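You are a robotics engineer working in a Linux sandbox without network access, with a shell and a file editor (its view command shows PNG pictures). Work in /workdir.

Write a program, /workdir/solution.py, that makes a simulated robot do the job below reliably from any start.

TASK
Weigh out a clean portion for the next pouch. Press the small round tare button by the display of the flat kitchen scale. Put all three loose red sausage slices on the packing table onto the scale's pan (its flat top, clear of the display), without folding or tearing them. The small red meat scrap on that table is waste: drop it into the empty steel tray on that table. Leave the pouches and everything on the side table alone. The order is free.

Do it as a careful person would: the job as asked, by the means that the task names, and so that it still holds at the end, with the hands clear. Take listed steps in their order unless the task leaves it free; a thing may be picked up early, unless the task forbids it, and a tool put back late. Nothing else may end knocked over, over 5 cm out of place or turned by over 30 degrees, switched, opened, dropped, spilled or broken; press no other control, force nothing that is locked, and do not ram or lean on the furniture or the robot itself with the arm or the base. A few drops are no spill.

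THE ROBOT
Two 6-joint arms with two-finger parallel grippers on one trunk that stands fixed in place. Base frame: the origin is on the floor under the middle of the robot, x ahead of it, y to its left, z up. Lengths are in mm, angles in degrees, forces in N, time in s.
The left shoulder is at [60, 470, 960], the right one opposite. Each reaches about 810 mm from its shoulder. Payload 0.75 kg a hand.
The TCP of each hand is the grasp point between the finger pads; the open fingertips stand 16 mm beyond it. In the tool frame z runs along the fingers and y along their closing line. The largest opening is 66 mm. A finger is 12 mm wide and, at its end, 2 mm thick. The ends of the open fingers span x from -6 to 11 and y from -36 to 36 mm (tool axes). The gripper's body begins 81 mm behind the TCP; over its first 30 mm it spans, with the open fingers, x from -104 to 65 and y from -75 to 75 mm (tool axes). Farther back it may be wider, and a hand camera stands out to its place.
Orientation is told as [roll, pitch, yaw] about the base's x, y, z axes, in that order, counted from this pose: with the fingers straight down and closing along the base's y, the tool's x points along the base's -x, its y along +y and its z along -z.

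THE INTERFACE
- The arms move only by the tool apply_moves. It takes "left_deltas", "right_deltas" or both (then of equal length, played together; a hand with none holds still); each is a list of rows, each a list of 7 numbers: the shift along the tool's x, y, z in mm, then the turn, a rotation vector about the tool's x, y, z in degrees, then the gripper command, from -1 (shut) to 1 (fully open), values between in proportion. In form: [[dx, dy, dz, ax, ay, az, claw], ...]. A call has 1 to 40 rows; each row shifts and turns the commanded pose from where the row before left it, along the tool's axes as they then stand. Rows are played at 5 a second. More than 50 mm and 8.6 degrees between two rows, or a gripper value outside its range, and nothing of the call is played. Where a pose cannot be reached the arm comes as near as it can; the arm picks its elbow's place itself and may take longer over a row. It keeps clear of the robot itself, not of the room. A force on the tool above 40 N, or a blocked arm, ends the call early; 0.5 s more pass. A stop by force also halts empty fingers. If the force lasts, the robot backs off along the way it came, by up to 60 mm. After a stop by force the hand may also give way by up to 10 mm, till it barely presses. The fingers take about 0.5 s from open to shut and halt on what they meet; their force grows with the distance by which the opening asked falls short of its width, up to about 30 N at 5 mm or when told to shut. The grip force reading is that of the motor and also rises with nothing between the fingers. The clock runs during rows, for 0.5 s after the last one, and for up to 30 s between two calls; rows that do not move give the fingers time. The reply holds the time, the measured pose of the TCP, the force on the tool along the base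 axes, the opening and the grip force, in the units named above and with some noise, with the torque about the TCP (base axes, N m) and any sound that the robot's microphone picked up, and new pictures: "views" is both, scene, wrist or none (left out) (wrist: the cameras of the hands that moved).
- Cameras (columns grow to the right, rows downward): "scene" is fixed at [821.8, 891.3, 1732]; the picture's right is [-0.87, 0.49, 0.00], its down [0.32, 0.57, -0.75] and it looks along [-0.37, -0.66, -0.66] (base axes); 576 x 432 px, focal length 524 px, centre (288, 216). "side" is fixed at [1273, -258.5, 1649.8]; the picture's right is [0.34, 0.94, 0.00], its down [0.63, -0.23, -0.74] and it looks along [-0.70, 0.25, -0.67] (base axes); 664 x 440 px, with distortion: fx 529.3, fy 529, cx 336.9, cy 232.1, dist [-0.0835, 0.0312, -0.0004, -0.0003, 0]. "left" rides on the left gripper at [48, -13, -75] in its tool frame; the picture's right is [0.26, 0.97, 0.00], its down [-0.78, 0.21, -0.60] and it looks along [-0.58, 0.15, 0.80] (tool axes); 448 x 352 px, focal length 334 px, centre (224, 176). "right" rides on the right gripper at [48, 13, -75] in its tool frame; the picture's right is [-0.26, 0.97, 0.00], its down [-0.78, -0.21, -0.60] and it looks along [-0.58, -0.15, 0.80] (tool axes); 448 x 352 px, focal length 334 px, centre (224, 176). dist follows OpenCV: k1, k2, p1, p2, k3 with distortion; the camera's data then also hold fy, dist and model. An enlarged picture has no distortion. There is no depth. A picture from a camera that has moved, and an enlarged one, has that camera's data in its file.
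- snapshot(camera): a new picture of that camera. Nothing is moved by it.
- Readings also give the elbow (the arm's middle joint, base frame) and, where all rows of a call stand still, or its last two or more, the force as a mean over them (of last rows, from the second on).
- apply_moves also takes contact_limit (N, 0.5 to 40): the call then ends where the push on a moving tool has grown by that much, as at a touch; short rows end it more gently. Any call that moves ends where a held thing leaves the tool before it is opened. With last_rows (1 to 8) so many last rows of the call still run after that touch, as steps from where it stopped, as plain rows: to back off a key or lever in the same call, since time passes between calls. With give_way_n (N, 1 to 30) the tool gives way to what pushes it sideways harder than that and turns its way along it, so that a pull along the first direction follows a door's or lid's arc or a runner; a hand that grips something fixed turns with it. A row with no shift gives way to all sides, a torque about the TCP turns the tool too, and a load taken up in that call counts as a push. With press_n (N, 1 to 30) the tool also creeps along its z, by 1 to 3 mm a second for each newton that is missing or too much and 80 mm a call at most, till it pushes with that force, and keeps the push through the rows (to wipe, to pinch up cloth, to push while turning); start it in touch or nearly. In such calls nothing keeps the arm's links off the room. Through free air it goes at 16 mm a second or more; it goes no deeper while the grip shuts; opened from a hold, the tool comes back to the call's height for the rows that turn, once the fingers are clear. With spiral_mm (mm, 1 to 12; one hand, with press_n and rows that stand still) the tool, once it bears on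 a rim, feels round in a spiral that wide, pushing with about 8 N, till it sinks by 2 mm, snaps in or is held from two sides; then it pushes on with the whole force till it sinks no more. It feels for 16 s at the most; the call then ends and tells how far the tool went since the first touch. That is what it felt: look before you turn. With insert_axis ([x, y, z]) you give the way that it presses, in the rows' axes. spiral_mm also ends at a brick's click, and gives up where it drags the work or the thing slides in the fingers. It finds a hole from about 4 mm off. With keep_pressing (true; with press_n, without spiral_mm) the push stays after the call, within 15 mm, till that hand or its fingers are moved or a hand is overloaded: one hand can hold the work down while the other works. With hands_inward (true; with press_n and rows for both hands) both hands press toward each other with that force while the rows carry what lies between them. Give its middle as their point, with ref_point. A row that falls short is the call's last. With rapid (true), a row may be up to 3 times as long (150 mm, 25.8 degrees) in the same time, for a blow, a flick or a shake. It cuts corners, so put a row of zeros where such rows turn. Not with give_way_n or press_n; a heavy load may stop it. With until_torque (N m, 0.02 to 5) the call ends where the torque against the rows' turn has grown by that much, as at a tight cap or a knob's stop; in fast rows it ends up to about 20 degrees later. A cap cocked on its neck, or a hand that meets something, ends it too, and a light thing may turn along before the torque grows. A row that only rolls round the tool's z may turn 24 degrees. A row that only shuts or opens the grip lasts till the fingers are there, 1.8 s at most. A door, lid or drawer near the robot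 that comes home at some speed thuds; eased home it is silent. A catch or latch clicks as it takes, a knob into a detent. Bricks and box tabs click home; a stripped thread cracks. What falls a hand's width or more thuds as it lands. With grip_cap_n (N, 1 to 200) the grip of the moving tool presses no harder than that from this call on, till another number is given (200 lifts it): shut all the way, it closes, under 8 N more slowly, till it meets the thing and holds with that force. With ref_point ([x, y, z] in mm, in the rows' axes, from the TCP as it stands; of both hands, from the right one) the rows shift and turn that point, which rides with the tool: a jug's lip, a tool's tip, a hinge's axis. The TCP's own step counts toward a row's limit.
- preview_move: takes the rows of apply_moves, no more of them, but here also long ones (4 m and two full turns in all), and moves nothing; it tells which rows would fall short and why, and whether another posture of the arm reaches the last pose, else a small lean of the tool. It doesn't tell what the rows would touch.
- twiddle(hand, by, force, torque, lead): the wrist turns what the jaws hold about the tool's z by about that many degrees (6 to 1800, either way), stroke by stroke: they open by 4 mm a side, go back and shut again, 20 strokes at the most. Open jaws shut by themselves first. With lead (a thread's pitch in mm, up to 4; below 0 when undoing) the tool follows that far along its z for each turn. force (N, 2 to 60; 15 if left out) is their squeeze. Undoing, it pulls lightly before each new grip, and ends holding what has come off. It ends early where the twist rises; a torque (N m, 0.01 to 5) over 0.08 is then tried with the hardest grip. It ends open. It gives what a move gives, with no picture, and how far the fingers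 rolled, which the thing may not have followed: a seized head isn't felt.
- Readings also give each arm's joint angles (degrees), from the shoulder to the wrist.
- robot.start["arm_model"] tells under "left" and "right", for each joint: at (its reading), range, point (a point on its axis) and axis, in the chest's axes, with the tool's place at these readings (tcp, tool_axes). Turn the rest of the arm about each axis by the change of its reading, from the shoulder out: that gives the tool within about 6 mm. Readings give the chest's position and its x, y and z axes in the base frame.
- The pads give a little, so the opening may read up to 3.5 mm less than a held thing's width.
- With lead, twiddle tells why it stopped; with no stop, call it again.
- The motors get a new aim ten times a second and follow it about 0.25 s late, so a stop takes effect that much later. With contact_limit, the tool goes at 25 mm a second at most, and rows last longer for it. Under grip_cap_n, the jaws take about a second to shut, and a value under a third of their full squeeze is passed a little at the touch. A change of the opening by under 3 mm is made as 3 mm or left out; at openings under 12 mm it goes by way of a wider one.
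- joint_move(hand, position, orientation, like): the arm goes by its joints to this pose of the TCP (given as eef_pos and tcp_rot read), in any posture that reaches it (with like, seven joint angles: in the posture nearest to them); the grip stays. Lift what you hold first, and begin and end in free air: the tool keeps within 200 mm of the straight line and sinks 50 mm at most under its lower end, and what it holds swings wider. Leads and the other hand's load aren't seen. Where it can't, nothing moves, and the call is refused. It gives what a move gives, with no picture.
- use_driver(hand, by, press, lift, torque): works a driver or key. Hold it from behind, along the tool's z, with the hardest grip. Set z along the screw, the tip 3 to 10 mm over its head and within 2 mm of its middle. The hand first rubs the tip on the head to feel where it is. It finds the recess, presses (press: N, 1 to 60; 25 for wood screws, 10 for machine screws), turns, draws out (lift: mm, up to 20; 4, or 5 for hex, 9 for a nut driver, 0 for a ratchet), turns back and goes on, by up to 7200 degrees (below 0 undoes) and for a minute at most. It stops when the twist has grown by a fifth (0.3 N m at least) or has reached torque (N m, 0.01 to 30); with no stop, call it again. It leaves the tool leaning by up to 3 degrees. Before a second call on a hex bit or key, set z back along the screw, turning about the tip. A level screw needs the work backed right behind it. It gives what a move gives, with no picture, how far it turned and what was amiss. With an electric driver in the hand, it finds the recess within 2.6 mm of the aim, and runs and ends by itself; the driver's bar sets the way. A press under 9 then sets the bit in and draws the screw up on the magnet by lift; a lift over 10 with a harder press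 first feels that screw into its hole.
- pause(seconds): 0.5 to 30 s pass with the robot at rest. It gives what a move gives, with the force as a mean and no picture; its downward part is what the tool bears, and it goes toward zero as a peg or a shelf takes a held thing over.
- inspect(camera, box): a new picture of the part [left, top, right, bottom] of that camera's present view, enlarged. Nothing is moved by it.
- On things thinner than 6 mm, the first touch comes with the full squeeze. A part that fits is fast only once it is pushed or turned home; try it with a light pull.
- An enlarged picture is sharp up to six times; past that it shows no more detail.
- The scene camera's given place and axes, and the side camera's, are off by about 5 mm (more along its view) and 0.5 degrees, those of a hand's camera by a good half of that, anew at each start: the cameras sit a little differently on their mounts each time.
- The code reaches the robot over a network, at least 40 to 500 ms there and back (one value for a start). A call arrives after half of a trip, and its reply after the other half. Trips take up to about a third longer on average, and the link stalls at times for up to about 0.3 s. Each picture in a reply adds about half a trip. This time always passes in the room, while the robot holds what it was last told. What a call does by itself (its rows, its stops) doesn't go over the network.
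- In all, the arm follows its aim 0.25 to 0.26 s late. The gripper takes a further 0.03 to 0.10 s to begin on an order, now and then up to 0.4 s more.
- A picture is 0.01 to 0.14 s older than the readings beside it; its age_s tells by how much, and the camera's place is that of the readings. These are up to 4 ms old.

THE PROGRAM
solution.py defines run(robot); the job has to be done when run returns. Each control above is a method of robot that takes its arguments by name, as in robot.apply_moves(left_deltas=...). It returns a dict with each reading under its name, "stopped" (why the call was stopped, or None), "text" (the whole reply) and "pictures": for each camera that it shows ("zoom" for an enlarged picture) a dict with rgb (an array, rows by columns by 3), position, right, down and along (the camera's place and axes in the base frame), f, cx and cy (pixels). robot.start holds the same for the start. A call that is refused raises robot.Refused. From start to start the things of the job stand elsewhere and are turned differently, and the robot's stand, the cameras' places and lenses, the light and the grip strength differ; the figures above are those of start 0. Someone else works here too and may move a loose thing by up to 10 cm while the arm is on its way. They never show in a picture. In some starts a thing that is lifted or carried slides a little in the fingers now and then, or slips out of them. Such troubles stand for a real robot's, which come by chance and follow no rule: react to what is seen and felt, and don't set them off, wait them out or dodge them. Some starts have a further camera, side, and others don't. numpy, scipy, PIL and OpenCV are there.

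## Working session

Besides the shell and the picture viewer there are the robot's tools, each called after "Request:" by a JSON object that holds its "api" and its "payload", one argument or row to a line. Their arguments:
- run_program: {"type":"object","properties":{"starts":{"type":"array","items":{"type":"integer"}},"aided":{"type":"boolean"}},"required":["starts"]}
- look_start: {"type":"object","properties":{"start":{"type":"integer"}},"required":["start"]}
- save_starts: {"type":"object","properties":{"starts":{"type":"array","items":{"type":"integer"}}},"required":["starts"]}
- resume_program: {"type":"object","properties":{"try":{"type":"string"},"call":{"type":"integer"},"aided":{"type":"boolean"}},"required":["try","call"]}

Start 0 reads:
clock: 0.0
left_eef_pos: [338.9, 705.3, 1064.3]
left_tcp_rot: [-1.3, 1.7, 0.0]
left_contact_force: [0.2, -0.6, -0.6]
left_ft_torque: [0.0, 0.0, 0.01]
left_gripper_width: 66.1
left_grip_force: 0.1
left_joint angles: [-40.1, 2.5, 0.0, 86.2, -0.1, 93.4, -40.1]
left_elbow: [115.9, 516.9, 1257.0]
right_eef_pos: [269.6, -107.1, 1104.7]
right_tcp_rot: [-0.6, 0.4, 0.1]
right_contact_force: [-0.5, 0.6, 0.4]
right_ft_torque: [-0.06, 0.05, 0.01]
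right_gripper_width: 66.1
right_grip_force: 0.0
right_joint angles: [60.0, 13.7, 0.0, 63.4, 0.1, 103.6, 59.8]
right_elbow: [123.9, -358.1, 1237.0]
chest position: [0.1, -0.0, 960.1]
chest axes: [[1.0, -0.0002, 0.0], [0.0002, 1.0, 0.0], [0.0, 0.0, 1.0]]
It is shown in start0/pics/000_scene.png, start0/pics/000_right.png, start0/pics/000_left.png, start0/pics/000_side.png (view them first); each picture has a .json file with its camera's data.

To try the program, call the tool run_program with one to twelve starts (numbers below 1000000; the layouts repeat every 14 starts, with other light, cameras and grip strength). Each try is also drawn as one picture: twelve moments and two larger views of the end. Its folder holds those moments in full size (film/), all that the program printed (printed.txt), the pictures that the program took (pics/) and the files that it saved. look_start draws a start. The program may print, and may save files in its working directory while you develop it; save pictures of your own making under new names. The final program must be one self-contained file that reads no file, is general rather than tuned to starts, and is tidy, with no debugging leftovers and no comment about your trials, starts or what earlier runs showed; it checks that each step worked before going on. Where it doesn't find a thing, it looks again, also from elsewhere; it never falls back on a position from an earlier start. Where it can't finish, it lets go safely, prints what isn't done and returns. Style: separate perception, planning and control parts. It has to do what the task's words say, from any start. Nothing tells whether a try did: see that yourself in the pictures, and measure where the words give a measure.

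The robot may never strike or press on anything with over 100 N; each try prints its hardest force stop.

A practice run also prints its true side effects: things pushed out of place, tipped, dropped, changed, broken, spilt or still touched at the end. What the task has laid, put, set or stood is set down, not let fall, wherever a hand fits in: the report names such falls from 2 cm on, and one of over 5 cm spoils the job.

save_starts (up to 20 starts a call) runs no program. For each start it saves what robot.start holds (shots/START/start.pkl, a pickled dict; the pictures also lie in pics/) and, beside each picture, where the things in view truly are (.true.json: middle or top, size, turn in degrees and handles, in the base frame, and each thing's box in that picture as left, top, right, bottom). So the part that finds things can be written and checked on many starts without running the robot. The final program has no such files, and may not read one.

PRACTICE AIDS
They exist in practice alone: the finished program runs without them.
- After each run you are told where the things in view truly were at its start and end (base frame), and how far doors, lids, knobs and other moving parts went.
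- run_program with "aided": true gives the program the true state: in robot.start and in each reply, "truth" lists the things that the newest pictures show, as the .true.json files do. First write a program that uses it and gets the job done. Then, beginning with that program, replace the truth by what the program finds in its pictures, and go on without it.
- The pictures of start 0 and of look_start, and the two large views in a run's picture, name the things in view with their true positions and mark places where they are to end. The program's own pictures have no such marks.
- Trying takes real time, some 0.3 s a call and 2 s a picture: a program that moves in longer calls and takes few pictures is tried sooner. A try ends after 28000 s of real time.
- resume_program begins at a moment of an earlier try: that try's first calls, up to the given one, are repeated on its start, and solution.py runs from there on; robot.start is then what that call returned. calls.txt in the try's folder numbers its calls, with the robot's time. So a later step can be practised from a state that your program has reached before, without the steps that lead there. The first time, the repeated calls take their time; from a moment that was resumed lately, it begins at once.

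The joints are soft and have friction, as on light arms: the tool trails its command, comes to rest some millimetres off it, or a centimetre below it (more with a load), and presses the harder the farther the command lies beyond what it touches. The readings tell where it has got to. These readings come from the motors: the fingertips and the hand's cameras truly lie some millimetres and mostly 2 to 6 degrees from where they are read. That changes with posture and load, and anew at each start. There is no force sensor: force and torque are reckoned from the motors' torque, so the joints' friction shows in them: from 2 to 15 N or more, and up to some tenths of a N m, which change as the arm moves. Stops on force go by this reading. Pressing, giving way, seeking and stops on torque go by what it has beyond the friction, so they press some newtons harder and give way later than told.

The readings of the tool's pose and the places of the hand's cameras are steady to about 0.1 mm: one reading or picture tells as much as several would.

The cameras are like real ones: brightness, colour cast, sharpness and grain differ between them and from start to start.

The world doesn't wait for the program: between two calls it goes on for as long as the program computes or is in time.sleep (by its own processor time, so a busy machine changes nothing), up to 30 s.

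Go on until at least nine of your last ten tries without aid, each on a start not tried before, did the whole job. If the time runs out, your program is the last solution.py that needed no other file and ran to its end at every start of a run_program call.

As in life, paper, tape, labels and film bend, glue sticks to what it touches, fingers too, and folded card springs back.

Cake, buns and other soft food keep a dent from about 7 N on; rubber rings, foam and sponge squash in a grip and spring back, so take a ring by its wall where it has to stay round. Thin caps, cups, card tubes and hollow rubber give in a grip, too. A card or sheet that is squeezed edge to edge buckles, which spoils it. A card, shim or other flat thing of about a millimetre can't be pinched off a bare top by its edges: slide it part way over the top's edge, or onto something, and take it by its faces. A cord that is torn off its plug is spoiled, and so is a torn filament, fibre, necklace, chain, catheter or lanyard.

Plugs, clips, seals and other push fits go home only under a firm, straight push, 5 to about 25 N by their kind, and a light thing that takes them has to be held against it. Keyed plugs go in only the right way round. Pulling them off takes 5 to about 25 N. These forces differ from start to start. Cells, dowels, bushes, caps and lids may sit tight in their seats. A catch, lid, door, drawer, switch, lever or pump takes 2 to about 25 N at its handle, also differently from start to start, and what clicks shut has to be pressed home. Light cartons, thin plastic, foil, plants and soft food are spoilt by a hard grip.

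```bash
cd /workdir; ls -laR . | head -50; cat start0/pics/*.json; nproc; free -g; python3 -c "import cv2,scipy,numpy;print(cv2.__version__,scipy.__version__,numpy.__version__)"; pip list 2>/dev/null
```

```text
.:
total 16
drwxr-xr-x  4 agent agent 4096 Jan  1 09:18 .
drwxr-xr-x 22 root  root  4096 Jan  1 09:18 ..
drwxr-xr-x  2 agent agent 4096 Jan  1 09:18 pics
drwxr-xr-x  3 agent agent 4096 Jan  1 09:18 start0

./pics:
total 8
drwxr-xr-x 2 agent agent 4096 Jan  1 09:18 .
drwxr-xr-x 4 agent agent 4096 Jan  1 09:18 ..

./start0:
total 12
drwxr-xr-x 3 agent agent 4096 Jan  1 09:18 .
drwxr-xr-x 4 agent agent 4096 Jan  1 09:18 ..
drwxr-xr-x 2 agent agent 4096 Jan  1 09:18 pics

./start0/pics:
total 1172
drwxr-xr-x 2 agent agent   4096 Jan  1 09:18 .
drwxr-xr-x 3 agent agent   4096 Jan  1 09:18 ..
-rw-r--r-- 1 agent agent    196 Jan  1  1970 000_left.json
-rw-r--r-- 1 agent agent 161917 Jan  1  1970 000_left.png
-rw-r--r-- 1 agent agent    198 Jan  1  1970 000_right.json
-rw-r--r-- 1 agent agent 229785 Jan  1  1970 000_right.png
-rw-r--r-- 1 agent agent    194 Jan  1  1970 000_scene.json
-rw-r--r-- 1 agent agent 390621 Jan  1  1970 000_scene.png
-rw-r--r-- 1 agent agent    277 Jan  1  1970 000_side.json
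-rw-r--r-- 1 agent agent 381726 Jan  1  1970 000_side.png
{"position": [293.1, 694.6, 1140.3], "right": [-0.2572, 0.9663, -0.012], "down": [0.7933, 0.2183, 0.5684], "along": [0.5518, 0.1366, -0.8227], "f": 333.7, "cx": 224.0, "cy": 176.0, "age_s": 0.069}{"position": [221.3, -93.8, 1179.9], "right": [0.2535, 0.9673, -0.0096], "down": [0.7807, -0.1987, 0.5924], "along": [0.5711, -0.1577, -0.8056], "f": 333.7, "cx": 224.0, "cy": 176.0, "age_s": 0.095}{"position": [821.8, 891.3, 1732.0], "right": [-0.8721, 0.4894, 0.0], "down": [0.321, 0.5719, -0.7549], "along": [-0.3695, -0.6583, -0.6558], "f": 524.4, "cx": 288.0, "cy": 216.0, "age_s": 0.08}{"position": [1273.0, -258.5, 1649.8], "right": [0.3389, 0.9408, 0.0], "down": [0.6323, -0.2278, -0.7404], "along": [-0.6966, 0.2509, -0.6721], "f": 529.3, "cx": 336.9, "cy": 232.1, "fy": 529.0, "dist": [-0.0835, 0.0312, -0.0004, -0.0003, 0], "model": "radial", "age_s": 0.084}2
               total        used        free      shared  buff/cache   available
Mem:               3           0           3           0           0           3
Swap:              0           0           0
4.12.0 1.16.1 2.3.5
```

View /workdir/start0/pics/000_scene.png

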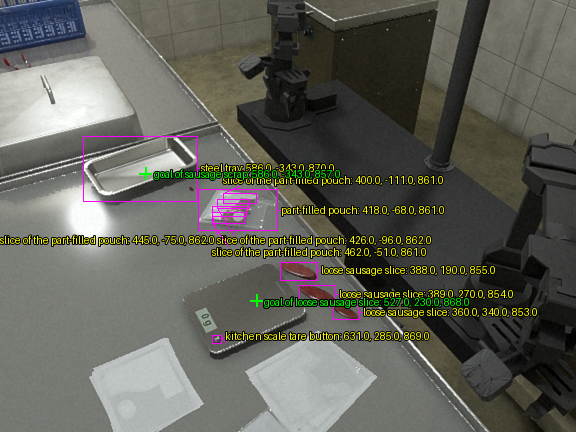

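View /workdir/start0/pics/000_side.png

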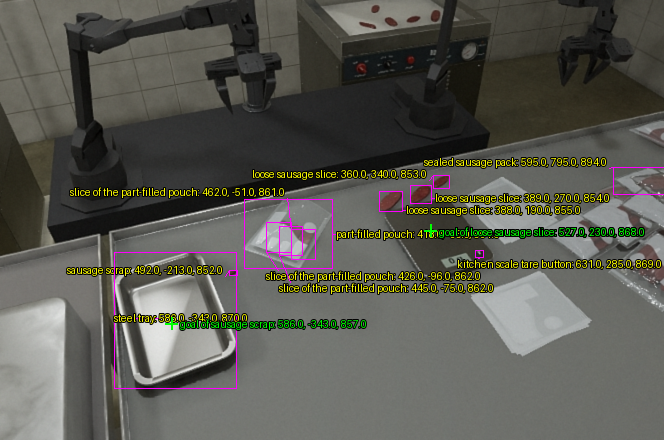

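View /workdir/start0/pics/000_left.png

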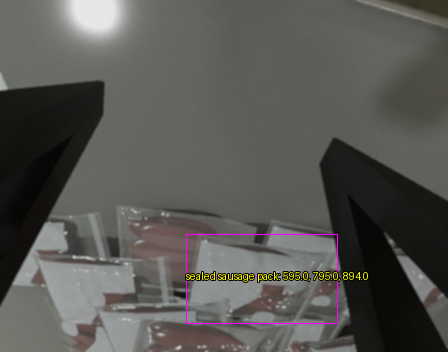

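View /workdir/start0/pics/000_right.png

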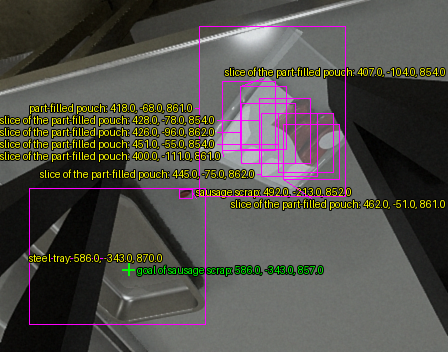

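Request:
{"api": "save_starts", "payload": {
  "starts": [0,1,2,3,4,5,6,7,8,9,10,11,12,13]
}}

```text
shots/0: start.pkl, pics/000_scene.true.json, pics/000_right.true.json, pics/000_left.true.json, pics/000_side.true.json
shots/1: start.pkl, pics/000_scene.true.json, pics/000_right.true.json, pics/000_left.true.json, pics/000_side.true.json
shots/2: start.pkl, pics/000_scene.true.json, pics/000_right.true.json, pics/000_left.true.json, pics/000_side.true.json
shots/3: start.pkl, pics/000_scene.true.json, pics/000_right.true.json, pics/000_left.true.json, pics/000_side.true.json
shots/4: start.pkl, pics/000_scene.true.json, pics/000_right.true.json, pics/000_left.true.json, pics/000_side.true.json
shots/5: start.pkl, pics/000_scene.true.json, pics/000_right.true.json, pics/000_left.true.json, pics/000_side.true.json
shots/6: start.pkl, pics/000_scene.true.json, pics/000_right.true.json, pics/000_left.true.json, pics/000_side.true.json
shots/7: start.pkl, pics/000_scene.true.json, pics/000_right.true.json, pics/000_left.true.json, pics/000_side.true.json
shots/8: start.pkl, pics/000_scene.true.json, pics/000_right.true.json, pics/000_left.true.json, pics/000_side.true.json
shots/9: start.pkl, pics/000_scene.true.json, pics/000_right.true.json, pics/000_left.true.json, pics/000_side.true.json
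shots/10: start.pkl, pics/000_scene.true.json, pics/000_right.true.json, pics/000_left.true.json, pics/000_side.true.json
shots/11: start.pkl, pics/000_scene.true.json, pics/000_right.true.json, pics/000_left.true.json, pics/000_side.true.json
shots/12: start.pkl, pics/000_scene.true.json, pics/000_right.true.json, pics/000_left.true.json, pics/000_side.true.json
shots/13: start.pkl, pics/000_scene.true.json, pics/000_right.true.json, pics/000_left.true.json, pics/000_side.true.json
```

```bash
cd /workdir; ls shots/0 shots/0/pics; for c in scene side left right; do echo $c; cat shots/0/pics/000_$c.true.json; echo; done; python3 -c "
import pickle
d=pickle.load(open('shots/0/start.pkl','rb'))
for k,v in d.items():
    if k=='pictures':
        for c,p in v.items(): print(c,{a:(b.shape if a=='rgb' else b) for a,b in p.items()})
    else: print(k,repr(v))
"
```

```text
shots/0:
pics
start.pkl

shots/0/pics:
000_left.json
000_left.png
000_left.true.json
000_right.json
000_right.png
000_right.true.json
000_scene.json
000_scene.png
000_scene.true.json
000_side.json
000_side.png
000_side.true.json
scene
{"time_s": 0.0, "things": [{"name": "kitchen scale tare button", "centre": [631.0, 285.0, 869.0], "handles": [[631.0, 285.0, 871.0]], "moves": "slides", "axis": [0.0, 0.0, -1.0], "now": -0.0, "shut_open": [0.0, 2.0], "box": [212, 335, 221, 343]}, {"name": "loose sausage slice", "centre": [388.0, 190.0, 855.0], "corners": [[419.0, 165.0, 856.0], [374.0, 227.0, 852.0], [359.0, 222.0, 851.0], [410.0, 153.0, 858.0]], "top_z": 859.0, "box": [280, 262, 317, 280]}, {"name": "kitchen scale pan", "top": [527.0, 230.0, 868.0], "size": [146.0, 140.0], "yaw": 90.0}, {"name": "loose sausage slice", "centre": [389.0, 270.0, 854.0], "corners": [[415.0, 247.0, 855.0], [378.0, 303.0, 852.0],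 [361.0, 291.0, 851.0], [399.0, 236.0, 855.0]], "top_z": 858.0, "box": [299, 285, 335, 304]}, {"name": "loose sausage slice", "centre": [360.0, 340.0, 853.0], "corners": [[377.0, 320.0, 852.0], [350.0, 367.0, 855.0], [345.0, 365.0, 855.0], [370.0, 313.0, 851.0]], "top_z": 856.0, "box": [333, 305, 359, 319]}, {"name": "sausage scrap", "centre": [492.0, -213.0, 852.0], "size": [18.0, 10.0, 5.0], "yaw": -76.0, "tilt": 0, "foot_top_z": [850.0, 855.0]}, {"name": "steel tray", "centre": [586.0, -343.0, 870.0], "size": [265.0, 162.0, 40.0], "yaw": 6.0, "tilt": 0, "foot_top_z": [850.0, 890.0], "box": [83, 136, 197, 201]}, {"name": "slice of the part-filled pouch", "centre": [400.0, -111.0, 861.0], "corners": [[435.0, -135.0, 862.0], [377.0, -76.0, 859.0], [366.0, -87.0, 857.0], [433.0, -146.0, 861.0]], "top_z": 867.0, "box": [223, 193, 256, 203]}, {"name": "slice of the part-filled pouch", "centre": [407.0, -104.0, 854.0], "corners": [[441.0, -136.0, 851.0], [387.0, -69.0, 856.0], [372.0, -84.0, 855.0], [428.0, -136.0, 852.0]], "top_z": 858.0}, {"name": "part-filled pouch", "centre": [418.0, -68.0, 861.0], "corners": [[528.0, -79.0, 854.0], [404.0, 36.0, 866.0], [313.0, -55.0, 866.0], [430.0, -178.0, 854.0]], "top_z": 892.0, "box": [198, 189, 277, 230]}, {"name": "slice of the part-filled pouch", "centre": [426.0, -96.0, 862.0], "corners": [[460.0, -119.0, 856.0], [402.0, -62.0, 863.0], [391.0, -63.0, 864.0], [449.0, -130.0, 856.0]], "top_z": 867.0, "box": [217, 199, 249, 208]}, {"name": "slice of the part-filled pouch", "centre": [428.0, -78.0, 854.0], "corners": [[463.0, -97.0, 855.0], [408.0, -45.0, 852.0], [395.0, -58.0, 852.0], [447.0, -112.0, 855.0]], "top_z": 858.0}, {"name": "slice of the part-filled pouch", "centre": [445.0, -75.0, 862.0], "corners": [[480.0, -108.0, 860.0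], [411.0, -40.0, 858.0], [410.0, -51.0, 860.0], [469.0, -109.0, 860.0]], "top_z": 867.0, "box": [212, 206, 246, 216]}, {"name": "slice of the part-filled pouch", "centre": [451.0, -55.0, 854.0], "corners": [[487.0, -74.0, 852.0], [430.0, -22.0, 855.0], [418.0, -23.0, 856.0], [473.0, -88.0, 852.0]], "top_z": 858.0}, {"name": "slice of the part-filled pouch", "centre": [462.0, -51.0, 861.0], "corners": [[496.0, -74.0, 855.0], [439.0, -18.0, 861.0], [427.0, -29.0, 864.0], [485.0, -86.0, 858.0]], "top_z": 867.0, "box": [212, 212, 244, 223]}, {"name": "sealed sausage pack", "centre": [595.0, 795.0, 894.0], "size": [128.0, 150.0, 30.0], "yaw": 4.0, "tilt": 0, "foot_top_z": [879.0, 909.0]}]}
side
{"time_s": 0.0, "things": [{"name": "kitchen scale tare button", "centre": [631.0, 285.0, 869.0], "handles": [[631.0, 285.0, 871.0]], "moves": "slides", "axis": [0.0, 0.0, -1.0], "now": -0.0, "shut_open": [0.0, 2.0], "box": [475, 250, 483, 257]}, {"name": "loose sausage slice", "centre": [388.0, 190.0, 855.0], "corners": [[419.0, 165.0, 856.0], [374.0, 227.0, 852.0], [359.0, 222.0, 851.0], [410.0, 153.0, 858.0]], "top_z": 859.0, "box": [379, 191, 402, 211]}, {"name": "kitchen scale pan", "top": [527.0, 230.0, 868.0], "size": [146.0, 140.0], "yaw": 90.0}, {"name": "loose sausage slice", "centre": [389.0, 270.0, 854.0], "corners": [[415.0, 247.0, 855.0], [378.0, 303.0, 852.0], [361.0, 291.0, 851.0], [399.0, 236.0, 855.0]], "top_z": 858.0, "box": [410, 185, 431, 203]}, {"name": "loose sausage slice", "centre": [360.0, 340.0, 853.0], "corners": [[377.0, 320.0, 852.0], [350.0, 367.0, 855.0], [345.0, 365.0, 855.0], [370.0, 313.0, 851.0]], "top_z": 856.0, "box": [433, 175, 449, 188]}, {"name": "sausage scrap", "centre": [492.0, -213.0, 852.0], "size": [18.0, 10.0, 5.0], "yaw": -76.0, "tilt":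 0, "foot_top_z": [850.0, 855.0], "box": [229, 270, 237, 275]}, {"name": "steel tray", "centre": [586.0, -343.0, 870.0], "size": [265.0, 162.0, 40.0], "yaw": 6.0, "tilt": 0, "foot_top_z": [850.0, 890.0], "box": [114, 252, 236, 388]}, {"name": "slice of the part-filled pouch", "centre": [400.0, -111.0, 861.0], "corners": [[435.0, -135.0, 862.0], [377.0, -76.0, 859.0], [366.0, -87.0, 857.0], [433.0, -146.0, 861.0]], "top_z": 867.0}, {"name": "slice of the part-filled pouch", "centre": [407.0, -104.0, 854.0], "corners": [[441.0, -136.0, 851.0], [387.0, -69.0, 856.0], [372.0, -84.0, 855.0], [428.0, -136.0, 852.0]], "top_z": 858.0}, {"name": "part-filled pouch", "centre": [418.0, -68.0, 861.0], "corners": [[528.0, -79.0, 854.0], [404.0, 36.0, 866.0], [313.0, -55.0, 866.0], [430.0, -178.0, 854.0]], "top_z": 892.0, "box": [244, 199, 332, 268]}, {"name": "slice of the part-filled pouch", "centre": [426.0, -96.0, 862.0], "corners": [[460.0, -119.0, 856.0], [402.0, -62.0, 863.0], [391.0, -63.0, 864.0], [449.0, -130.0, 856.0]], "top_z": 867.0, "box": [266, 222, 291, 252]}, {"name": "slice of the part-filled pouch", "centre": [428.0, -78.0, 854.0], "corners": [[463.0, -97.0, 855.0], [408.0, -45.0, 852.0], [395.0, -58.0, 852.0], [447.0, -112.0, 855.0]], "top_z": 858.0}, {"name": "slice of the part-filled pouch", "centre": [445.0, -75.0, 862.0], "corners": [[480.0, -108.0, 860.0], [411.0, -40.0, 858.0], [410.0, -51.0, 860.0], [469.0, -109.0, 860.0]], "top_z": 867.0, "box": [279, 226, 302, 255]}, {"name": "slice of the part-filled pouch", "centre": [451.0, -55.0, 854.0], "corners": [[487.0, -74.0, 852.0], [430.0, -22.0, 855.0], [418.0, -23.0, 856.0], [473.0, -88.0, 852.0]], "top_z": 858.0}, {"name": "slice of the part-filled pouch", "centre": [462.0, -51.0, 861.0], "corners": [[496.0,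 -74.0, 855.0], [439.0, -18.0, 861.0], [427.0, -29.0, 864.0], [485.0, -86.0, 858.0]], "top_z": 867.0, "box": [291, 229, 315, 259]}, {"name": "sealed sausage pack", "centre": [595.0, 795.0, 894.0], "size": [128.0, 150.0, 30.0], "yaw": 4.0, "tilt": 0, "foot_top_z": [879.0, 909.0], "box": [613, 167, 692, 194]}]}
left
{"time_s": 0.0, "things": [{"name": "kitchen scale tare button", "centre": [631.0, 285.0, 869.0], "handles": [[631.0, 285.0, 871.0]], "moves": "slides", "axis": [0.0, 0.0, -1.0], "now": -0.0, "shut_open": [0.0, 2.0]}, {"name": "loose sausage slice", "centre": [388.0, 190.0, 855.0], "corners": [[419.0, 165.0, 856.0], [374.0, 227.0, 852.0], [359.0, 222.0, 851.0], [410.0, 153.0, 858.0]], "top_z": 859.0}, {"name": "kitchen scale pan", "top": [527.0, 230.0, 868.0], "size": [146.0, 140.0], "yaw": 90.0}, {"name": "loose sausage slice", "centre": [389.0, 270.0, 854.0], "corners": [[415.0, 247.0, 855.0], [378.0, 303.0, 852.0], [361.0, 291.0, 851.0], [399.0, 236.0, 855.0]], "top_z": 858.0}, {"name": "loose sausage slice", "centre": [360.0, 340.0, 853.0], "corners": [[377.0, 320.0, 852.0], [350.0, 367.0, 855.0], [345.0, 365.0, 855.0], [370.0, 313.0, 851.0]], "top_z": 856.0}, {"name": "sausage scrap", "centre": [492.0, -213.0, 852.0], "size": [18.0, 10.0, 5.0], "yaw": -76.0, "tilt": 0, "foot_top_z": [850.0, 855.0]}, {"name": "steel tray", "centre": [586.0, -343.0, 870.0], "size": [265.0, 162.0, 40.0], "yaw": 6.0, "tilt": 0, "foot_top_z": [850.0, 890.0]}, {"name": "slice of the part-filled pouch", "centre": [400.0, -111.0, 861.0], "corners": [[435.0, -135.0, 862.0], [377.0, -76.0, 859.0], [366.0, -87.0, 857.0], [433.0, -146.0, 861.0]], "top_z": 867.0}, {"name": "slice of the part-filled pouch", "centre": [407.0, -104.0, 854.0], "corners": [[441.0, -136.0, 851.0], [387.0, -69.0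, 856.0], [372.0, -84.0, 855.0], [428.0, -136.0, 852.0]], "top_z": 858.0}, {"name": "part-filled pouch", "centre": [418.0, -68.0, 861.0], "corners": [[528.0, -79.0, 854.0], [404.0, 36.0, 866.0], [313.0, -55.0, 866.0], [430.0, -178.0, 854.0]], "top_z": 892.0}, {"name": "slice of the part-filled pouch", "centre": [426.0, -96.0, 862.0], "corners": [[460.0, -119.0, 856.0], [402.0, -62.0, 863.0], [391.0, -63.0, 864.0], [449.0, -130.0, 856.0]], "top_z": 867.0}, {"name": "slice of the part-filled pouch", "centre": [428.0, -78.0, 854.0], "corners": [[463.0, -97.0, 855.0], [408.0, -45.0, 852.0], [395.0, -58.0, 852.0], [447.0, -112.0, 855.0]], "top_z": 858.0}, {"name": "slice of the part-filled pouch", "centre": [445.0, -75.0, 862.0], "corners": [[480.0, -108.0, 860.0], [411.0, -40.0, 858.0], [410.0, -51.0, 860.0], [469.0, -109.0, 860.0]], "top_z": 867.0}, {"name": "slice of the part-filled pouch", "centre": [451.0, -55.0, 854.0], "corners": [[487.0, -74.0, 852.0], [430.0, -22.0, 855.0], [418.0, -23.0, 856.0], [473.0, -88.0, 852.0]], "top_z": 858.0}, {"name": "slice of the part-filled pouch", "centre": [462.0, -51.0, 861.0], "corners": [[496.0, -74.0, 855.0], [439.0, -18.0, 861.0], [427.0, -29.0, 864.0], [485.0, -86.0, 858.0]], "top_z": 867.0}, {"name": "sealed sausage pack", "centre": [595.0, 795.0, 894.0], "size": [128.0, 150.0, 30.0], "yaw": 4.0, "tilt": 0, "foot_top_z": [879.0, 909.0], "box": [186, 234, 337, 323]}]}
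right
{"time_s": 0.0, "things": [{"name": "kitchen scale tare button", "centre": [631.0, 285.0, 869.0], "handles": [[631.0, 285.0, 871.0]], "moves": "slides", "axis": [0.0, 0.0, -1.0], "now": -0.0, "shut_open": [0.0, 2.0]}, {"name": "loose sausage slice", "centre": [388.0, 190.0, 855.0], "corners": [[419.0, 165.0, 856.0], [374.0, 227.0, 852.0], [359.0, 222.0, 851.0], [410.0, 153.0, 858.0]], "top_z": 859.0}, {"name": "kitchen scale pan", "top": [527.0, 230.0, 868.0], "size": [146.0, 140.0], "yaw": 90.0}, {"name": "loose sausage slice", "centre": [389.0, 270.0, 854.0], "corners": [[415.0, 247.0, 855.0], [378.0, 303.0, 852.0], [361.0, 291.0, 851.0], [399.0, 236.0, 855.0]], "top_z": 858.0}, {"name": "loose sausage slice", "centre": [360.0, 340.0, 853.0], "corners": [[377.0, 320.0, 852.0], [350.0, 367.0, 855.0], [345.0, 365.0, 855.0], [370.0, 313.0, 851.0]], "top_z": 856.0}, {"name": "sausage scrap", "centre": [492.0, -213.0, 852.0], "size": [18.0, 10.0, 5.0], "yaw": -76.0, "tilt": 0, "foot_top_z": [850.0, 855.0], "box": [179, 189, 192, 198]}, {"name": "steel tray", "centre": [586.0, -343.0, 870.0], "size": [265.0, 162.0, 40.0], "yaw": 6.0, "tilt": 0, "foot_top_z": [850.0, 890.0], "box": [29, 188, 205, 324]}, {"name": "slice of the part-filled pouch", "centre": [400.0, -111.0, 861.0], "corners": [[435.0, -135.0, 862.0], [377.0, -76.0, 859.0], [366.0, -87.0, 857.0], [433.0, -146.0, 861.0]], "top_z": 867.0, "box": [222, 81, 275, 150]}, {"name": "slice of the part-filled pouch", "centre": [407.0, -104.0, 854.0], "corners": [[441.0, -136.0, 851.0], [387.0, -69.0, 856.0], [372.0, -84.0, 855.0], [428.0, -136.0, 852.0]], "top_z": 858.0, "box": [240, 86, 286, 149]}, {"name": "part-filled pouch", "centre": [418.0, -68.0, 861.0], "corners": [[528.0, -79.0, 854.0], [404.0, 36.0, 866.0],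 [313.0, -55.0, 866.0], [430.0, -178.0, 854.0]], "top_z": 892.0, "box": [199, 26, 345, 196]}, {"name": "slice of the part-filled pouch", "centre": [426.0, -96.0, 862.0], "corners": [[460.0, -119.0, 856.0], [402.0, -62.0, 863.0], [391.0, -63.0, 864.0], [449.0, -130.0, 856.0]], "top_z": 867.0, "box": [241, 103, 295, 163]}, {"name": "slice of the part-filled pouch", "centre": [428.0, -78.0, 854.0], "corners": [[463.0, -97.0, 855.0], [408.0, -45.0, 852.0], [395.0, -58.0, 852.0], [447.0, -112.0, 855.0]], "top_z": 858.0, "box": [259, 98, 310, 163]}, {"name": "slice of the part-filled pouch", "centre": [445.0, -75.0, 862.0], "corners": [[480.0, -108.0, 860.0], [411.0, -40.0, 858.0], [410.0, -51.0, 860.0], [469.0, -109.0, 860.0]], "top_z": 867.0, "box": [261, 113, 317, 176]}, {"name": "slice of the part-filled pouch", "centre": [451.0, -55.0, 854.0], "corners": [[487.0, -74.0, 852.0], [430.0, -22.0, 855.0], [418.0, -23.0, 856.0], [473.0, -88.0, 852.0]], "top_z": 858.0, "box": [278, 113, 333, 172]}, {"name": "slice of the part-filled pouch", "centre": [462.0, -51.0, 861.0], "corners": [[496.0, -74.0, 855.0], [439.0, -18.0, 861.0], [427.0, -29.0, 864.0], [485.0, -86.0, 858.0]], "top_z": 867.0, "box": [283, 124, 339, 179]}, {"name": "sealed sausage pack", "centre": [595.0, 795.0, 894.0], "size": [128.0, 150.0, 30.0], "yaw": 4.0, "tilt": 0, "foot_top_z": [879.0, 909.0]}]}
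stopped None
text 'clock: 0.0\nleft_eef_pos: [338.9, 705.3, 1064.3]\nleft_tcp_rot: [-1.3, 1.7, 0.0]\nleft_contact_force: [0.2, -0.6, -0.6]\nleft_ft_torque: [0.0, 0.0, 0.01]\nleft_gripper_width: 66.1\nleft_grip_force: 0.1\nleft_joint angles: [-40.1, 2.5, 0.0, 86.2, -0.1, 93.4, -40.1]\nleft_elbow: [115.9, 516.9, 1257.0]\nright_eef_pos: [269.6, -107.1, 1104.7]\nright_tcp_rot: [-0.6, 0.4, 0.1]\nright_contact_force: [-0.5, 0.6, 0.4]\nright_ft_torque: [-0.06, 0.05, 0.01]\nright_gripper_width: 66.1\nright_grip_force: 0.0\nright_joint angles: [60.0, 13.7, 0.0, 63.4, 0.1, 103.6, 59.8]\nright_elbow: [123.9, -358.1, 1237.0]\nchest position: [0.1, -0.0, 960.1]\nchest axes: [[1.0, -0.0002, 0.0], [0.0002, 1.0, 0.0], [0.0, 0.0, 1.0]]'
clock 0.0
left_eef_pos [338.9, 705.3, 1064.3]
left_tcp_rot [-1.3, 1.7, 0.0]
left_contact_force [0.2, -0.6, -0.6]
left_ft_torque [0.0, 0.0, 0.01]
left_gripper_width 66.1
left_grip_force 0.1
left_joint angles [-40.1, 2.5, 0.0, 86.2, -0.1, 93.4, -40.1]
left_elbow [115.9, 516.9, 1257.0]
right_eef_pos [269.6, -107.1, 1104.7]
right_tcp_rot [-0.6, 0.4, 0.1]
right_contact_force [-0.5, 0.6, 0.4]
right_ft_torque [-0.06, 0.05, 0.01]
right_gripper_width 66.1
right_grip_force 0.0
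right_joint angles [60.0, 13.7, 0.0, 63.4, 0.1, 103.6, 59.8]
right_elbow [123.9, -358.1, 1237.0]
chest position [0.1, -0.0, 960.1]
chest axes [[1.0, -0.0002, 0.0], [0.0002, 1.0, 0.0], [0.0, 0.0, 1.0]]
scene {'position': array([ 821.8,  891.3, 1732. ]), 'right': array([-0.8721,  0.4894,  0.    ]), 'down': array([ 0.321 ,  0.5719, -0.7549]), 'along': array([-0.3695, -0.6583, -0.6558]), 'f': 524.4, 'cx': 288.0, 'cy': 216.0, 'age_s': 0.08, 'rgb': (432, 576, 3)}
right {'position': array([ 221.3,  -93.8, 1179.9]), 'right': array([ 0.2535,  0.9673, -0.0096]), 'down': array([ 0.7807, -0.1987,  0.5924]), 'along': array([ 0.5711, -0.1577, -0.8056]), 'f': 333.7, 'cx': 224.0, 'cy': 176.0, 'age_s': 0.095, 'rgb': (352, 448, 3)}
left {'position': array([ 293.1,  694.6, 1140.3]), 'right': array([-0.2572,  0.9663, -0.012 ]), 'down': array([0.7933, 0.2183, 0.5684]), 'along': array([ 0.5518,  0.1366, -0.8227]), 'f': 333.7, 'cx': 224.0, 'cy': 176.0, 'age_s': 0.069, 'rgb': (352, 448, 3)}
side {'position': array([1273. , -258.5, 1649.8]), 'right': array([0.3389, 0.9408, 0.    ]), 'down': array([ 0.6323, -0.2278, -0.7404]), 'along': array([-0.6966,  0.2509, -0.6721]), 'f': 529.3, 'cx': 336.9, 'cy': 232.1, 'fy': 529.0, 'dist': array([-0.0835,  0.0312, -0.0004, -0.0003,  0.    ]), 'model': 'radial', 'age_s': 0.084, 'rgb': (440, 664, 3)}
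arm_model {'left': {'at': [-40.08, 2.48, 0.0, 86.24, -0.13, 93.45, -40.11], 'range': [[-175.0, 175.0], [-104.0, 70.0], [0.0, 0.0], [2.0, 178.0], [-175.0, 175.0], [-105.0, 126.0], [-175.0, 175.0]], 'point': [[60.0, 470.0, -48.1], [60.0, 470.0, 0.0], [60.0, 470.0, 0.0], [115.5, 516.7, 297.1], [268.5, 645.4, 301.6], [345.0, 709.8, 303.8], [341.8, 707.4, 199.2]], 'axis': [[0.0, 0.0, -1.0], [-0.6438, 0.7652, 0.0], [0.0, 0.0, 0.0], [-0.6438, 0.7652, 0.0], [-0.765, -0.6436, -0.0223], [-0.6438, 0.7652, 0.0022], [0.0304, 0.0227, 0.9993]], 'slides': [False, False, False, False, False, False, False], 'tcp': [339.0, 705.2, 104.2], 'tool_axes': [[-0.9996, 0.0, 0.0296], [-0.0006, 0.9997, -0.0227], [-0.0296, -0.0227, -0.9993]]}, 'right': {'at': [59.98, 13.73, 0.0, 63.37, 0.07, 103.61, 59.83], 'range': [[-175.0, 175.0], [-104.0, 70.0], [0.0, 0.0], [2.0, 178.0], [-175.0, 175.0], [-105.0, 126.0], [-175.0, 175.0]], 'point': [[60.0, -470.0, -48.0], [60.0, -470.0, 0.0], [60.0, -470.0, 0.0], [124.6, -358.3, 277.3], [222.1, -189.5, 322.0], [270.9, -105.1, 344.3], [270.1, -106.1, 239.5]], 'axis': [[0.0, 0.0, 1.0], [-0.8658, 0.5003, 0.0], [0.0, 0.0, 0.0], [-0.8658, 0.5003, 0.0], [0.4877, 0.844, 0.2233], [-0.866, 0.5001, 0.0012], [-0.0072, -0.0101, -0.9999]], 'slides': [False, False, False, False, False, False, False], 'tcp': [269.5, -107.1, 144.6], 'tool_axes': [[-1.0, -0.002, 0.0065], [-0.0021, 0.9999, -0.0101], [-0.0065, -0.0101, -0.9999]]}}
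```

```bash
cd /workdir; cat > show.py <<'E'
import pickle,json,numpy as np,cv2,sys,glob
def montage(ims,cols,path,scale=1):
    h=max(i.shape[0] for i in ims); w=max(i.shape[1] for i in ims)
    rows=(len(ims)+cols-1)//cols
    M=np.zeros((rows*h,cols*w,3),np.uint8)
    for k,i in enumerate(ims):
        M[(k//cols)*h:(k//cols)*h+i.shape[0],(k%cols)*w:(k%cols)*w+i.shape[1]]=i
    if scale!=1: M=cv2.resize(M,None,fx=scale,fy=scale,interpolation=cv2.INTER_AREA if scale<1 else cv2.INTER_CUBIC)
    cv2.imwrite(path,M[...,::-1])
def load(s): return pickle.load(open(f'shots/{s}/start.pkl','rb'))
def truth(s): return json.load(open(f'shots/{s}/pics/000_scene.true.json'))['things']
E
mkdir -p v; python3 -c "
from show import *
for a,r in enumerate([range(0,6),range(6,12),range(12,14)]):
    montage([load(s)['pictures']['scene']['rgb'] for s in r],3,f'v/sc{a}.png')
for s in range(14):
    d=load(s); print(s,list(d['pictures']),d['pictures']['scene']['position'],d['pictures']['scene']['f'],d['chest position'],d['left_eef_pos'],d['right_eef_pos'])
    for t in truth(s):
        if 'pouch' in t['name'] and 'slice' in t['name']: continue
        print('   ',t['name'],t.get('centre',t.get('top')),t.get('size'),t.get('yaw'),t.get('top_z'),t.get('foot_top_z'))
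"
```

```text
0 ['scene', 'right', 'left', 'side'] [ 821.8  891.3 1732. ] 524.4 [0.1, -0.0, 960.1] [338.9, 705.3, 1064.3] [269.6, -107.1, 1104.7]
    kitchen scale tare button [631.0, 285.0, 869.0] None None None None
    loose sausage slice [388.0, 190.0, 855.0] None None 859.0 None
    kitchen scale pan [527.0, 230.0, 868.0] [146.0, 140.0] 90.0 None None
    loose sausage slice [389.0, 270.0, 854.0] None None 858.0 None
    loose sausage slice [360.0, 340.0, 853.0] None None 856.0 None
    sausage scrap [492.0, -213.0, 852.0] [18.0, 10.0, 5.0] -76.0 None [850.0, 855.0]
    steel tray [586.0, -343.0, 870.0] [265.0, 162.0, 40.0] 6.0 None [850.0, 890.0]
    part-filled pouch [418.0, -68.0, 861.0] None None 892.0 None
    sealed sausage pack [595.0, 795.0, 894.0] [128.0, 150.0, 30.0] 4.0 None [879.0, 909.0]
1 ['scene', 'right', 'left', 'side'] [1060.7  135.3 1863.4] 414.8 [0.0, -0.2, 959.9] [319.2, 726.8, 1068.8] [266.6, -113.5, 1109.2]
    kitchen scale tare button [631.0, 335.0, 869.0] None None None None
    loose sausage slice [388.0, 240.0, 855.0] None None 859.0 None
    kitchen scale pan [527.0, 280.0, 868.0] [146.0, 140.0] 90.0 None None
    loose sausage slice [389.0, 320.0, 854.0] None None 858.0 None
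    loose sausage slice [360.0, 390.0, 853.0] None None 856.0 None
    sausage scrap [322.0, -227.0, 852.0] [18.0, 10.0, 5.0] -79.0 None [850.0, 855.0]
    steel tray [491.0, -261.0, 870.0] [265.0, 162.0, 40.0] 180.0 None [850.0, 890.0]
    part-filled pouch [418.0, -18.0, 861.0] None None 892.0 None
    sealed sausage pack [598.0, 758.0, 865.0] [128.0, 150.0, 30.0] -173.0 None [850.0, 880.0]
    sealed sausage pack [595.0, 845.0, 894.0] [128.0, 150.0, 30.0] 4.0 None [879.0, 909.0]
2 ['scene', 'right', 'left', 'side'] [ 846.3  807.1 1793.7] 556.2 [0.0, -0.2, 960.0] [315.8, 730.7, 1093.3] [275.2, -91.2, 1075.8]
    kitchen scale tare button [631.0, 335.0, 869.0] None None None None
    loose sausage slice [388.0, 240.0, 855.0] None None 859.0 None
    kitchen scale pan [527.0, 280.0, 868.0] [146.0, 140.0] 90.0 None None
    loose sausage slice [389.0, 320.0, 854.0] None None 858.0 None
    loose sausage slice [360.0, 390.0, 853.0] None None 856.0 None
    sausage scrap [324.0, -162.0, 852.0] [18.0, 10.0, 5.0] -63.0 None [850.0, 855.0]
    steel tray [520.0, -280.0, 870.0] [265.0, 162.0, 40.0] -169.0 None [850.0, 890.0]
    part-filled pouch [418.0, -18.0, 861.0] None None 892.0 None
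    sealed sausage pack [595.0, 845.0, 894.0] [128.0, 150.0, 30.0] 4.0 None [879.0, 909.0]
    sealed sausage pack [598.0, 758.0, 865.0] [128.0, 150.0, 30.0] -173.0 None [850.0, 880.0]
3 ['scene', 'right', 'left', 'side'] [ 293.3  800.3 1873.3] 547.9 [-0.0, 0.0, 959.9] [337.3, 708.1, 1090.5] [317.4, -156.9, 1076.7]
    kitchen scale tare button [631.0, 285.0, 869.0] None None None None
    loose sausage slice [388.0, 190.0, 855.0] None None 859.0 None
    kitchen scale pan [527.0, 230.0, 868.0] [146.0, 140.0] 90.0 None None
    loose sausage slice [389.0, 270.0, 854.0] None None 858.0 None
    loose sausage slice [360.0, 340.0, 853.0] None None 856.0 None
    sausage scrap [468.0, -301.0, 852.0] [18.0, 10.0, 5.0] -178.0 None [850.0, 855.0]
    steel tray [628.0, -223.0, 870.0] [265.0, 162.0, 40.0] 94.0 None [850.0, 890.0]
    part-filled pouch [418.0, -68.0, 861.0] None None 892.0 None
    sealed sausage pack [595.0, 795.0, 894.0] [128.0, 150.0, 30.0] 4.0 None [879.0, 909.0]
4 ['scene', 'right', 'left', 'side'] [1102.2  154.3 1848.6] 434.7 [-0.2, 0.1, 960.1] [249.9, 659.4, 1120.6] [317.1, -157.8, 1076.4]
    kitchen scale tare button [631.0, 335.0, 869.0] None None None None
    loose sausage slice [388.0, 240.0, 855.0] None None 859.0 None
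    kitchen scale pan [527.0, 280.0, 868.0] [146.0, 140.0] 90.0 None None
    loose sausage slice [389.0, 320.0, 854.0] None None 858.0 None
    loose sausage slice [360.0, 390.0, 853.0] None None 856.0 None
    sausage scrap [374.0, -228.0, 852.0] [18.0, 10.0, 5.0] -38.0 None [850.0, 855.0]
    steel tray [578.0, -247.0, 870.0] [265.0, 162.0, 40.0] 10.0 None [850.0, 890.0]
    part-filled pouch [418.0, -18.0, 861.0] None None 892.0 None
    top pouch of the fan [494.0, 502.0, 852.0] None None 853.0 None
    lower pouch of the fan [497.0, 499.0, 850.0] None None 850.0 None
5 ['scene', 'right', 'left', 'side'] [  72.5 -378.7 1833.4] 502.3 [-0.1, 0.1, 960.0] [320.4, 725.3, 1063.5] [263.0, -121.8, 1076.6]
    kitchen scale tare button [631.0, 335.0, 869.0] None None None None
    loose sausage slice [388.0, 240.0, 855.0] None None 859.0 None
    kitchen scale pan [527.0, 280.0, 868.0] [146.0, 140.0] 90.0 None None
    loose sausage slice [389.0, 320.0, 854.0] None None 858.0 None
    loose sausage slice [360.0, 390.0, 853.0] None None 856.0 None
    sausage scrap [348.0, -263.0, 852.0] [18.0, 10.0, 5.0] -160.0 None [850.0, 855.0]
    steel tray [537.0, -242.0, 870.0] [265.0, 162.0, 40.0] 15.0 None [850.0, 890.0]
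    part-filled pouch [418.0, -18.0, 861.0] None None 892.0 None
    sealed sausage pack [598.0, 758.0, 865.0] [128.0, 150.0, 30.0] -173.0 None [850.0, 880.0]
    sealed sausage pack [595.0, 845.0, 894.0] [128.0, 150.0, 30.0] 4.0 None [879.0, 909.0]
    top pouch of the fan [494.0, 502.0, 852.0] None None 853.0 None
    lower pouch of the fan [497.0, 499.0, 850.0] None None 850.0 None
6 ['scene', 'right', 'left', 'side'] [1296.4  299.9 1751.3] 421.0 [0.1, -0.0, 960.2] [312.6, 733.6, 1064.9] [280.2, -74.7, 1075.4]
    kitchen scale tare button [631.0, 335.0, 869.0] None None None None
    loose sausage slice [388.0, 240.0, 855.0] None None 859.0 None
    kitchen scale pan [527.0, 280.0, 868.0] [146.0, 140.0] 90.0 None None
    loose sausage slice [389.0, 320.0, 854.0] None None 858.0 None
    loose sausage slice [360.0, 390.0, 853.0] None None 856.0 None
    sausage scrap [338.0, -146.0, 852.0] [18.0, 10.0, 5.0] -163.0 None [850.0, 855.0]
    steel tray [654.0, -248.0, 870.0] [265.0, 162.0, 40.0] 104.0 None [850.0, 890.0]
    part-filled pouch [418.0, -18.0, 861.0] None None 892.0 None
    sealed sausage pack [598.0, 758.0, 865.0] [128.0, 150.0, 30.0] -173.0 None [850.0, 880.0]
7 ['scene', 'right', 'left', 'side'] [1192.  -387.  1547.5] 504.1 [0.1, 0.0, 960.0] [316.0, 730.9, 1086.9] [272.5, -99.1, 1075.9]
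    kitchen scale tare button [631.0, 335.0, 869.0] None None None None
    loose sausage slice [388.0, 240.0, 855.0] None None 859.0 None
    kitchen scale pan [527.0, 280.0, 868.0] [146.0, 140.0] 90.0 None None
    loose sausage slice [389.0, 320.0, 854.0] None None 858.0 None
    loose sausage slice [360.0, 390.0, 853.0] None None 856.0 None
    sausage scrap [409.0, -196.0, 852.0] [18.0, 10.0, 5.0] -134.0 None [850.0, 855.0]
    steel tray [584.0, -239.0, 870.0] [265.0, 162.0, 40.0] 169.0 None [850.0, 890.0]
    part-filled pouch [418.0, -18.0, 861.0] None None 892.0 None
    sealed sausage pack [598.0, 758.0, 865.0] [128.0, 150.0, 30.0] -173.0 None [850.0, 880.0]
    sealed sausage pack [595.0, 845.0, 894.0] [128.0, 150.0, 30.0] 4.0 None [879.0, 909.0]
8 ['scene', 'right', 'left', 'side'] [ 776.7  686.4 1892.5] 543.5 [-0.1, -0.0, 960.1] [245.4, 664.2, 1119.7] [272.6, -98.6, 1076.2]
    kitchen scale tare button [631.0, 335.0, 869.0] None None None None
    loose sausage slice [388.0, 240.0, 855.0] None None 859.0 None
    kitchen scale pan [527.0, 280.0, 868.0] [146.0, 140.0] 90.0 None None
    loose sausage slice [389.0, 320.0, 854.0] None None 858.0 None
    loose sausage slice [360.0, 390.0, 853.0] None None 856.0 None
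    sausage scrap [334.0, -157.0, 852.0] [18.0, 10.0, 5.0] -154.0 None [850.0, 855.0]
    steel tray [617.0, -242.0, 870.0] [265.0, 162.0, 40.0] 10.0 None [850.0, 890.0]
    part-filled pouch [418.0, -18.0, 861.0] None None 892.0 None
    top pouch of the fan [494.0, 502.0, 852.0] None None 853.0 None
    lower pouch of the fan [497.0, 499.0, 850.0] None None 850.0 None
9 ['scene', 'right', 'left', 'side'] [1313.9  -40.3 1649.8] 476.8 [0.0, 0.0, 960.1] [315.7, 731.1, 1090.3] [273.8, -96.0, 1076.4]
    kitchen scale tare button [631.0, 335.0, 869.0] None None None None
    loose sausage slice [388.0, 240.0, 855.0] None None 859.0 None
    kitchen scale pan [527.0, 280.0, 868.0] [146.0, 140.0] 90.0 None None
    loose sausage slice [389.0, 320.0, 854.0] None None 858.0 None
    loose sausage slice [360.0, 390.0, 853.0] None None 856.0 None
    sausage scrap [378.0, -177.0, 852.0] [18.0, 10.0, 5.0] -100.0 None [850.0, 855.0]
    steel tray [592.0, -256.0, 870.0] [265.0, 162.0, 40.0] 10.0 None [850.0, 890.0]
    part-filled pouch [418.0, -18.0, 861.0] None None 892.0 None
    sealed sausage pack [595.0, 845.0, 894.0] [128.0, 150.0, 30.0] 4.0 None [879.0, 909.0]
    sealed sausage pack [598.0, 758.0, 865.0] [128.0, 150.0, 30.0] -173.0 None [850.0, 880.0]
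10 ['scene', 'right', 'left', 'side'] [ 650.5 -679.5 1519.7] 423.1 [0.0, -0.0, 960.0] [252.6, 656.6, 1115.3] [259.3, -130.0, 1127.9]
    kitchen scale tare button [631.0, 335.0, 869.0] None None None None
    loose sausage slice [388.0, 240.0, 855.0] None None 859.0 None
    kitchen scale pan [527.0, 280.0, 868.0] [146.0, 140.0] 90.0 None None
    loose sausage slice [389.0, 320.0, 854.0] None None 858.0 None
    loose sausage slice [360.0, 390.0, 853.0] None None 856.0 None
    sausage scrap [379.0, -289.0, 852.0] [18.0, 10.0, 5.0] -131.0 None [850.0, 855.0]
    steel tray [540.0, -225.0, 870.0] [265.0, 162.0, 40.0] 0.0 None [850.0, 890.0]
    part-filled pouch [418.0, -18.0, 861.0] None None 892.0 None
    top pouch of the fan [494.0, 502.0, 852.0] None None 853.0 None
11 ['scene', 'right', 'left', 'side'] [1306.1 -192.3 1712.9] 529.2 [0.3, -0.1, 960.0] [339.9, 703.3, 1066.0] [261.6, -125.8, 1129.4]
    kitchen scale tare button [681.0, 285.0, 869.0] None None None None
    loose sausage slice [438.0, 190.0, 855.0] None None 859.0 None
    kitchen scale pan [577.0, 230.0, 868.0] [146.0, 140.0] 90.0 None None
    loose sausage slice [439.0, 270.0, 854.0] None None 858.0 None
    loose sausage slice [410.0, 340.0, 853.0] None None 856.0 None
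    sausage scrap [367.0, -269.0, 852.0] [18.0, 10.0, 5.0] -123.0 None [850.0, 855.0]
    steel tray [640.0, -307.0, 870.0] [265.0, 162.0, 40.0] -19.0 None [850.0, 890.0]
    part-filled pouch [468.0, -68.0, 861.0] None None 892.0 None
    sealed sausage pack [645.0, 795.0, 894.0] [128.0, 150.0, 30.0] 4.0 None [879.0, 909.0]
    sealed sausage pack [648.0, 708.0, 865.0] [128.0, 150.0, 30.0] -173.0 None [850.0, 880.0]
12 ['scene', 'right', 'left', 'side'] [ 282.9  914.3 1788.3] 565.1 [0.1, 0.0, 959.8] [345.4, 697.3, 1060.4] [268.9, -109.7, 1108.3]
    kitchen scale tare button [631.0, 285.0, 869.0] None None None None
    loose sausage slice [388.0, 190.0, 855.0] None None 859.0 None
    kitchen scale pan [527.0, 230.0, 868.0] [146.0, 140.0] 90.0 None None
    loose sausage slice [389.0, 270.0, 854.0] None None 858.0 None
    loose sausage slice [360.0, 340.0, 853.0] None None 856.0 None
    sausage scrap [343.0, -333.0, 852.0] [18.0, 10.0, 5.0] -105.0 None [850.0, 855.0]
    steel tray [608.0, -311.0, 870.0] [265.0, 162.0, 40.0] 171.0 None [850.0, 890.0]
    part-filled pouch [418.0, -68.0, 861.0] None None 892.0 None
    sealed sausage pack [595.0, 795.0, 894.0] [128.0, 150.0, 30.0] 4.0 None [879.0, 909.0]
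13 ['scene', 'right', 'left', 'side'] [ 880.2 -560.1 1726.5] 375.0 [-0.0, -0.1, 960.0] [321.5, 723.8, 1062.6] [269.9, -106.8, 1076.4]
    kitchen scale tare button [631.0, 335.0, 869.0] None None None None
    loose sausage slice [388.0, 240.0, 855.0] None None 859.0 None
    kitchen scale pan [527.0, 280.0, 868.0] [146.0, 140.0] 90.0 None None
    loose sausage slice [389.0, 320.0, 854.0] None None 858.0 None
    loose sausage slice [360.0, 390.0, 853.0] None None 856.0 None
    sausage scrap [358.0, -261.0, 852.0] [18.0, 10.0, 5.0] 44.0 None [850.0, 855.0]
    steel tray [613.0, -256.0, 870.0] [265.0, 162.0, 40.0] 161.0 None [850.0, 890.0]
    part-filled pouch [418.0, -18.0, 861.0] None None 892.0 None
    sealed sausage pack [598.0, 758.0, 865.0] [128.0, 150.0, 30.0] -173.0 None [850.0, 880.0]
    sealed sausage pack [595.0, 845.0, 894.0] [128.0, 150.0, 30.0] 4.0 None [879.0, 909.0]
    top pouch of the fan [494.0, 502.0, 852.0] None None 853.0 None
```

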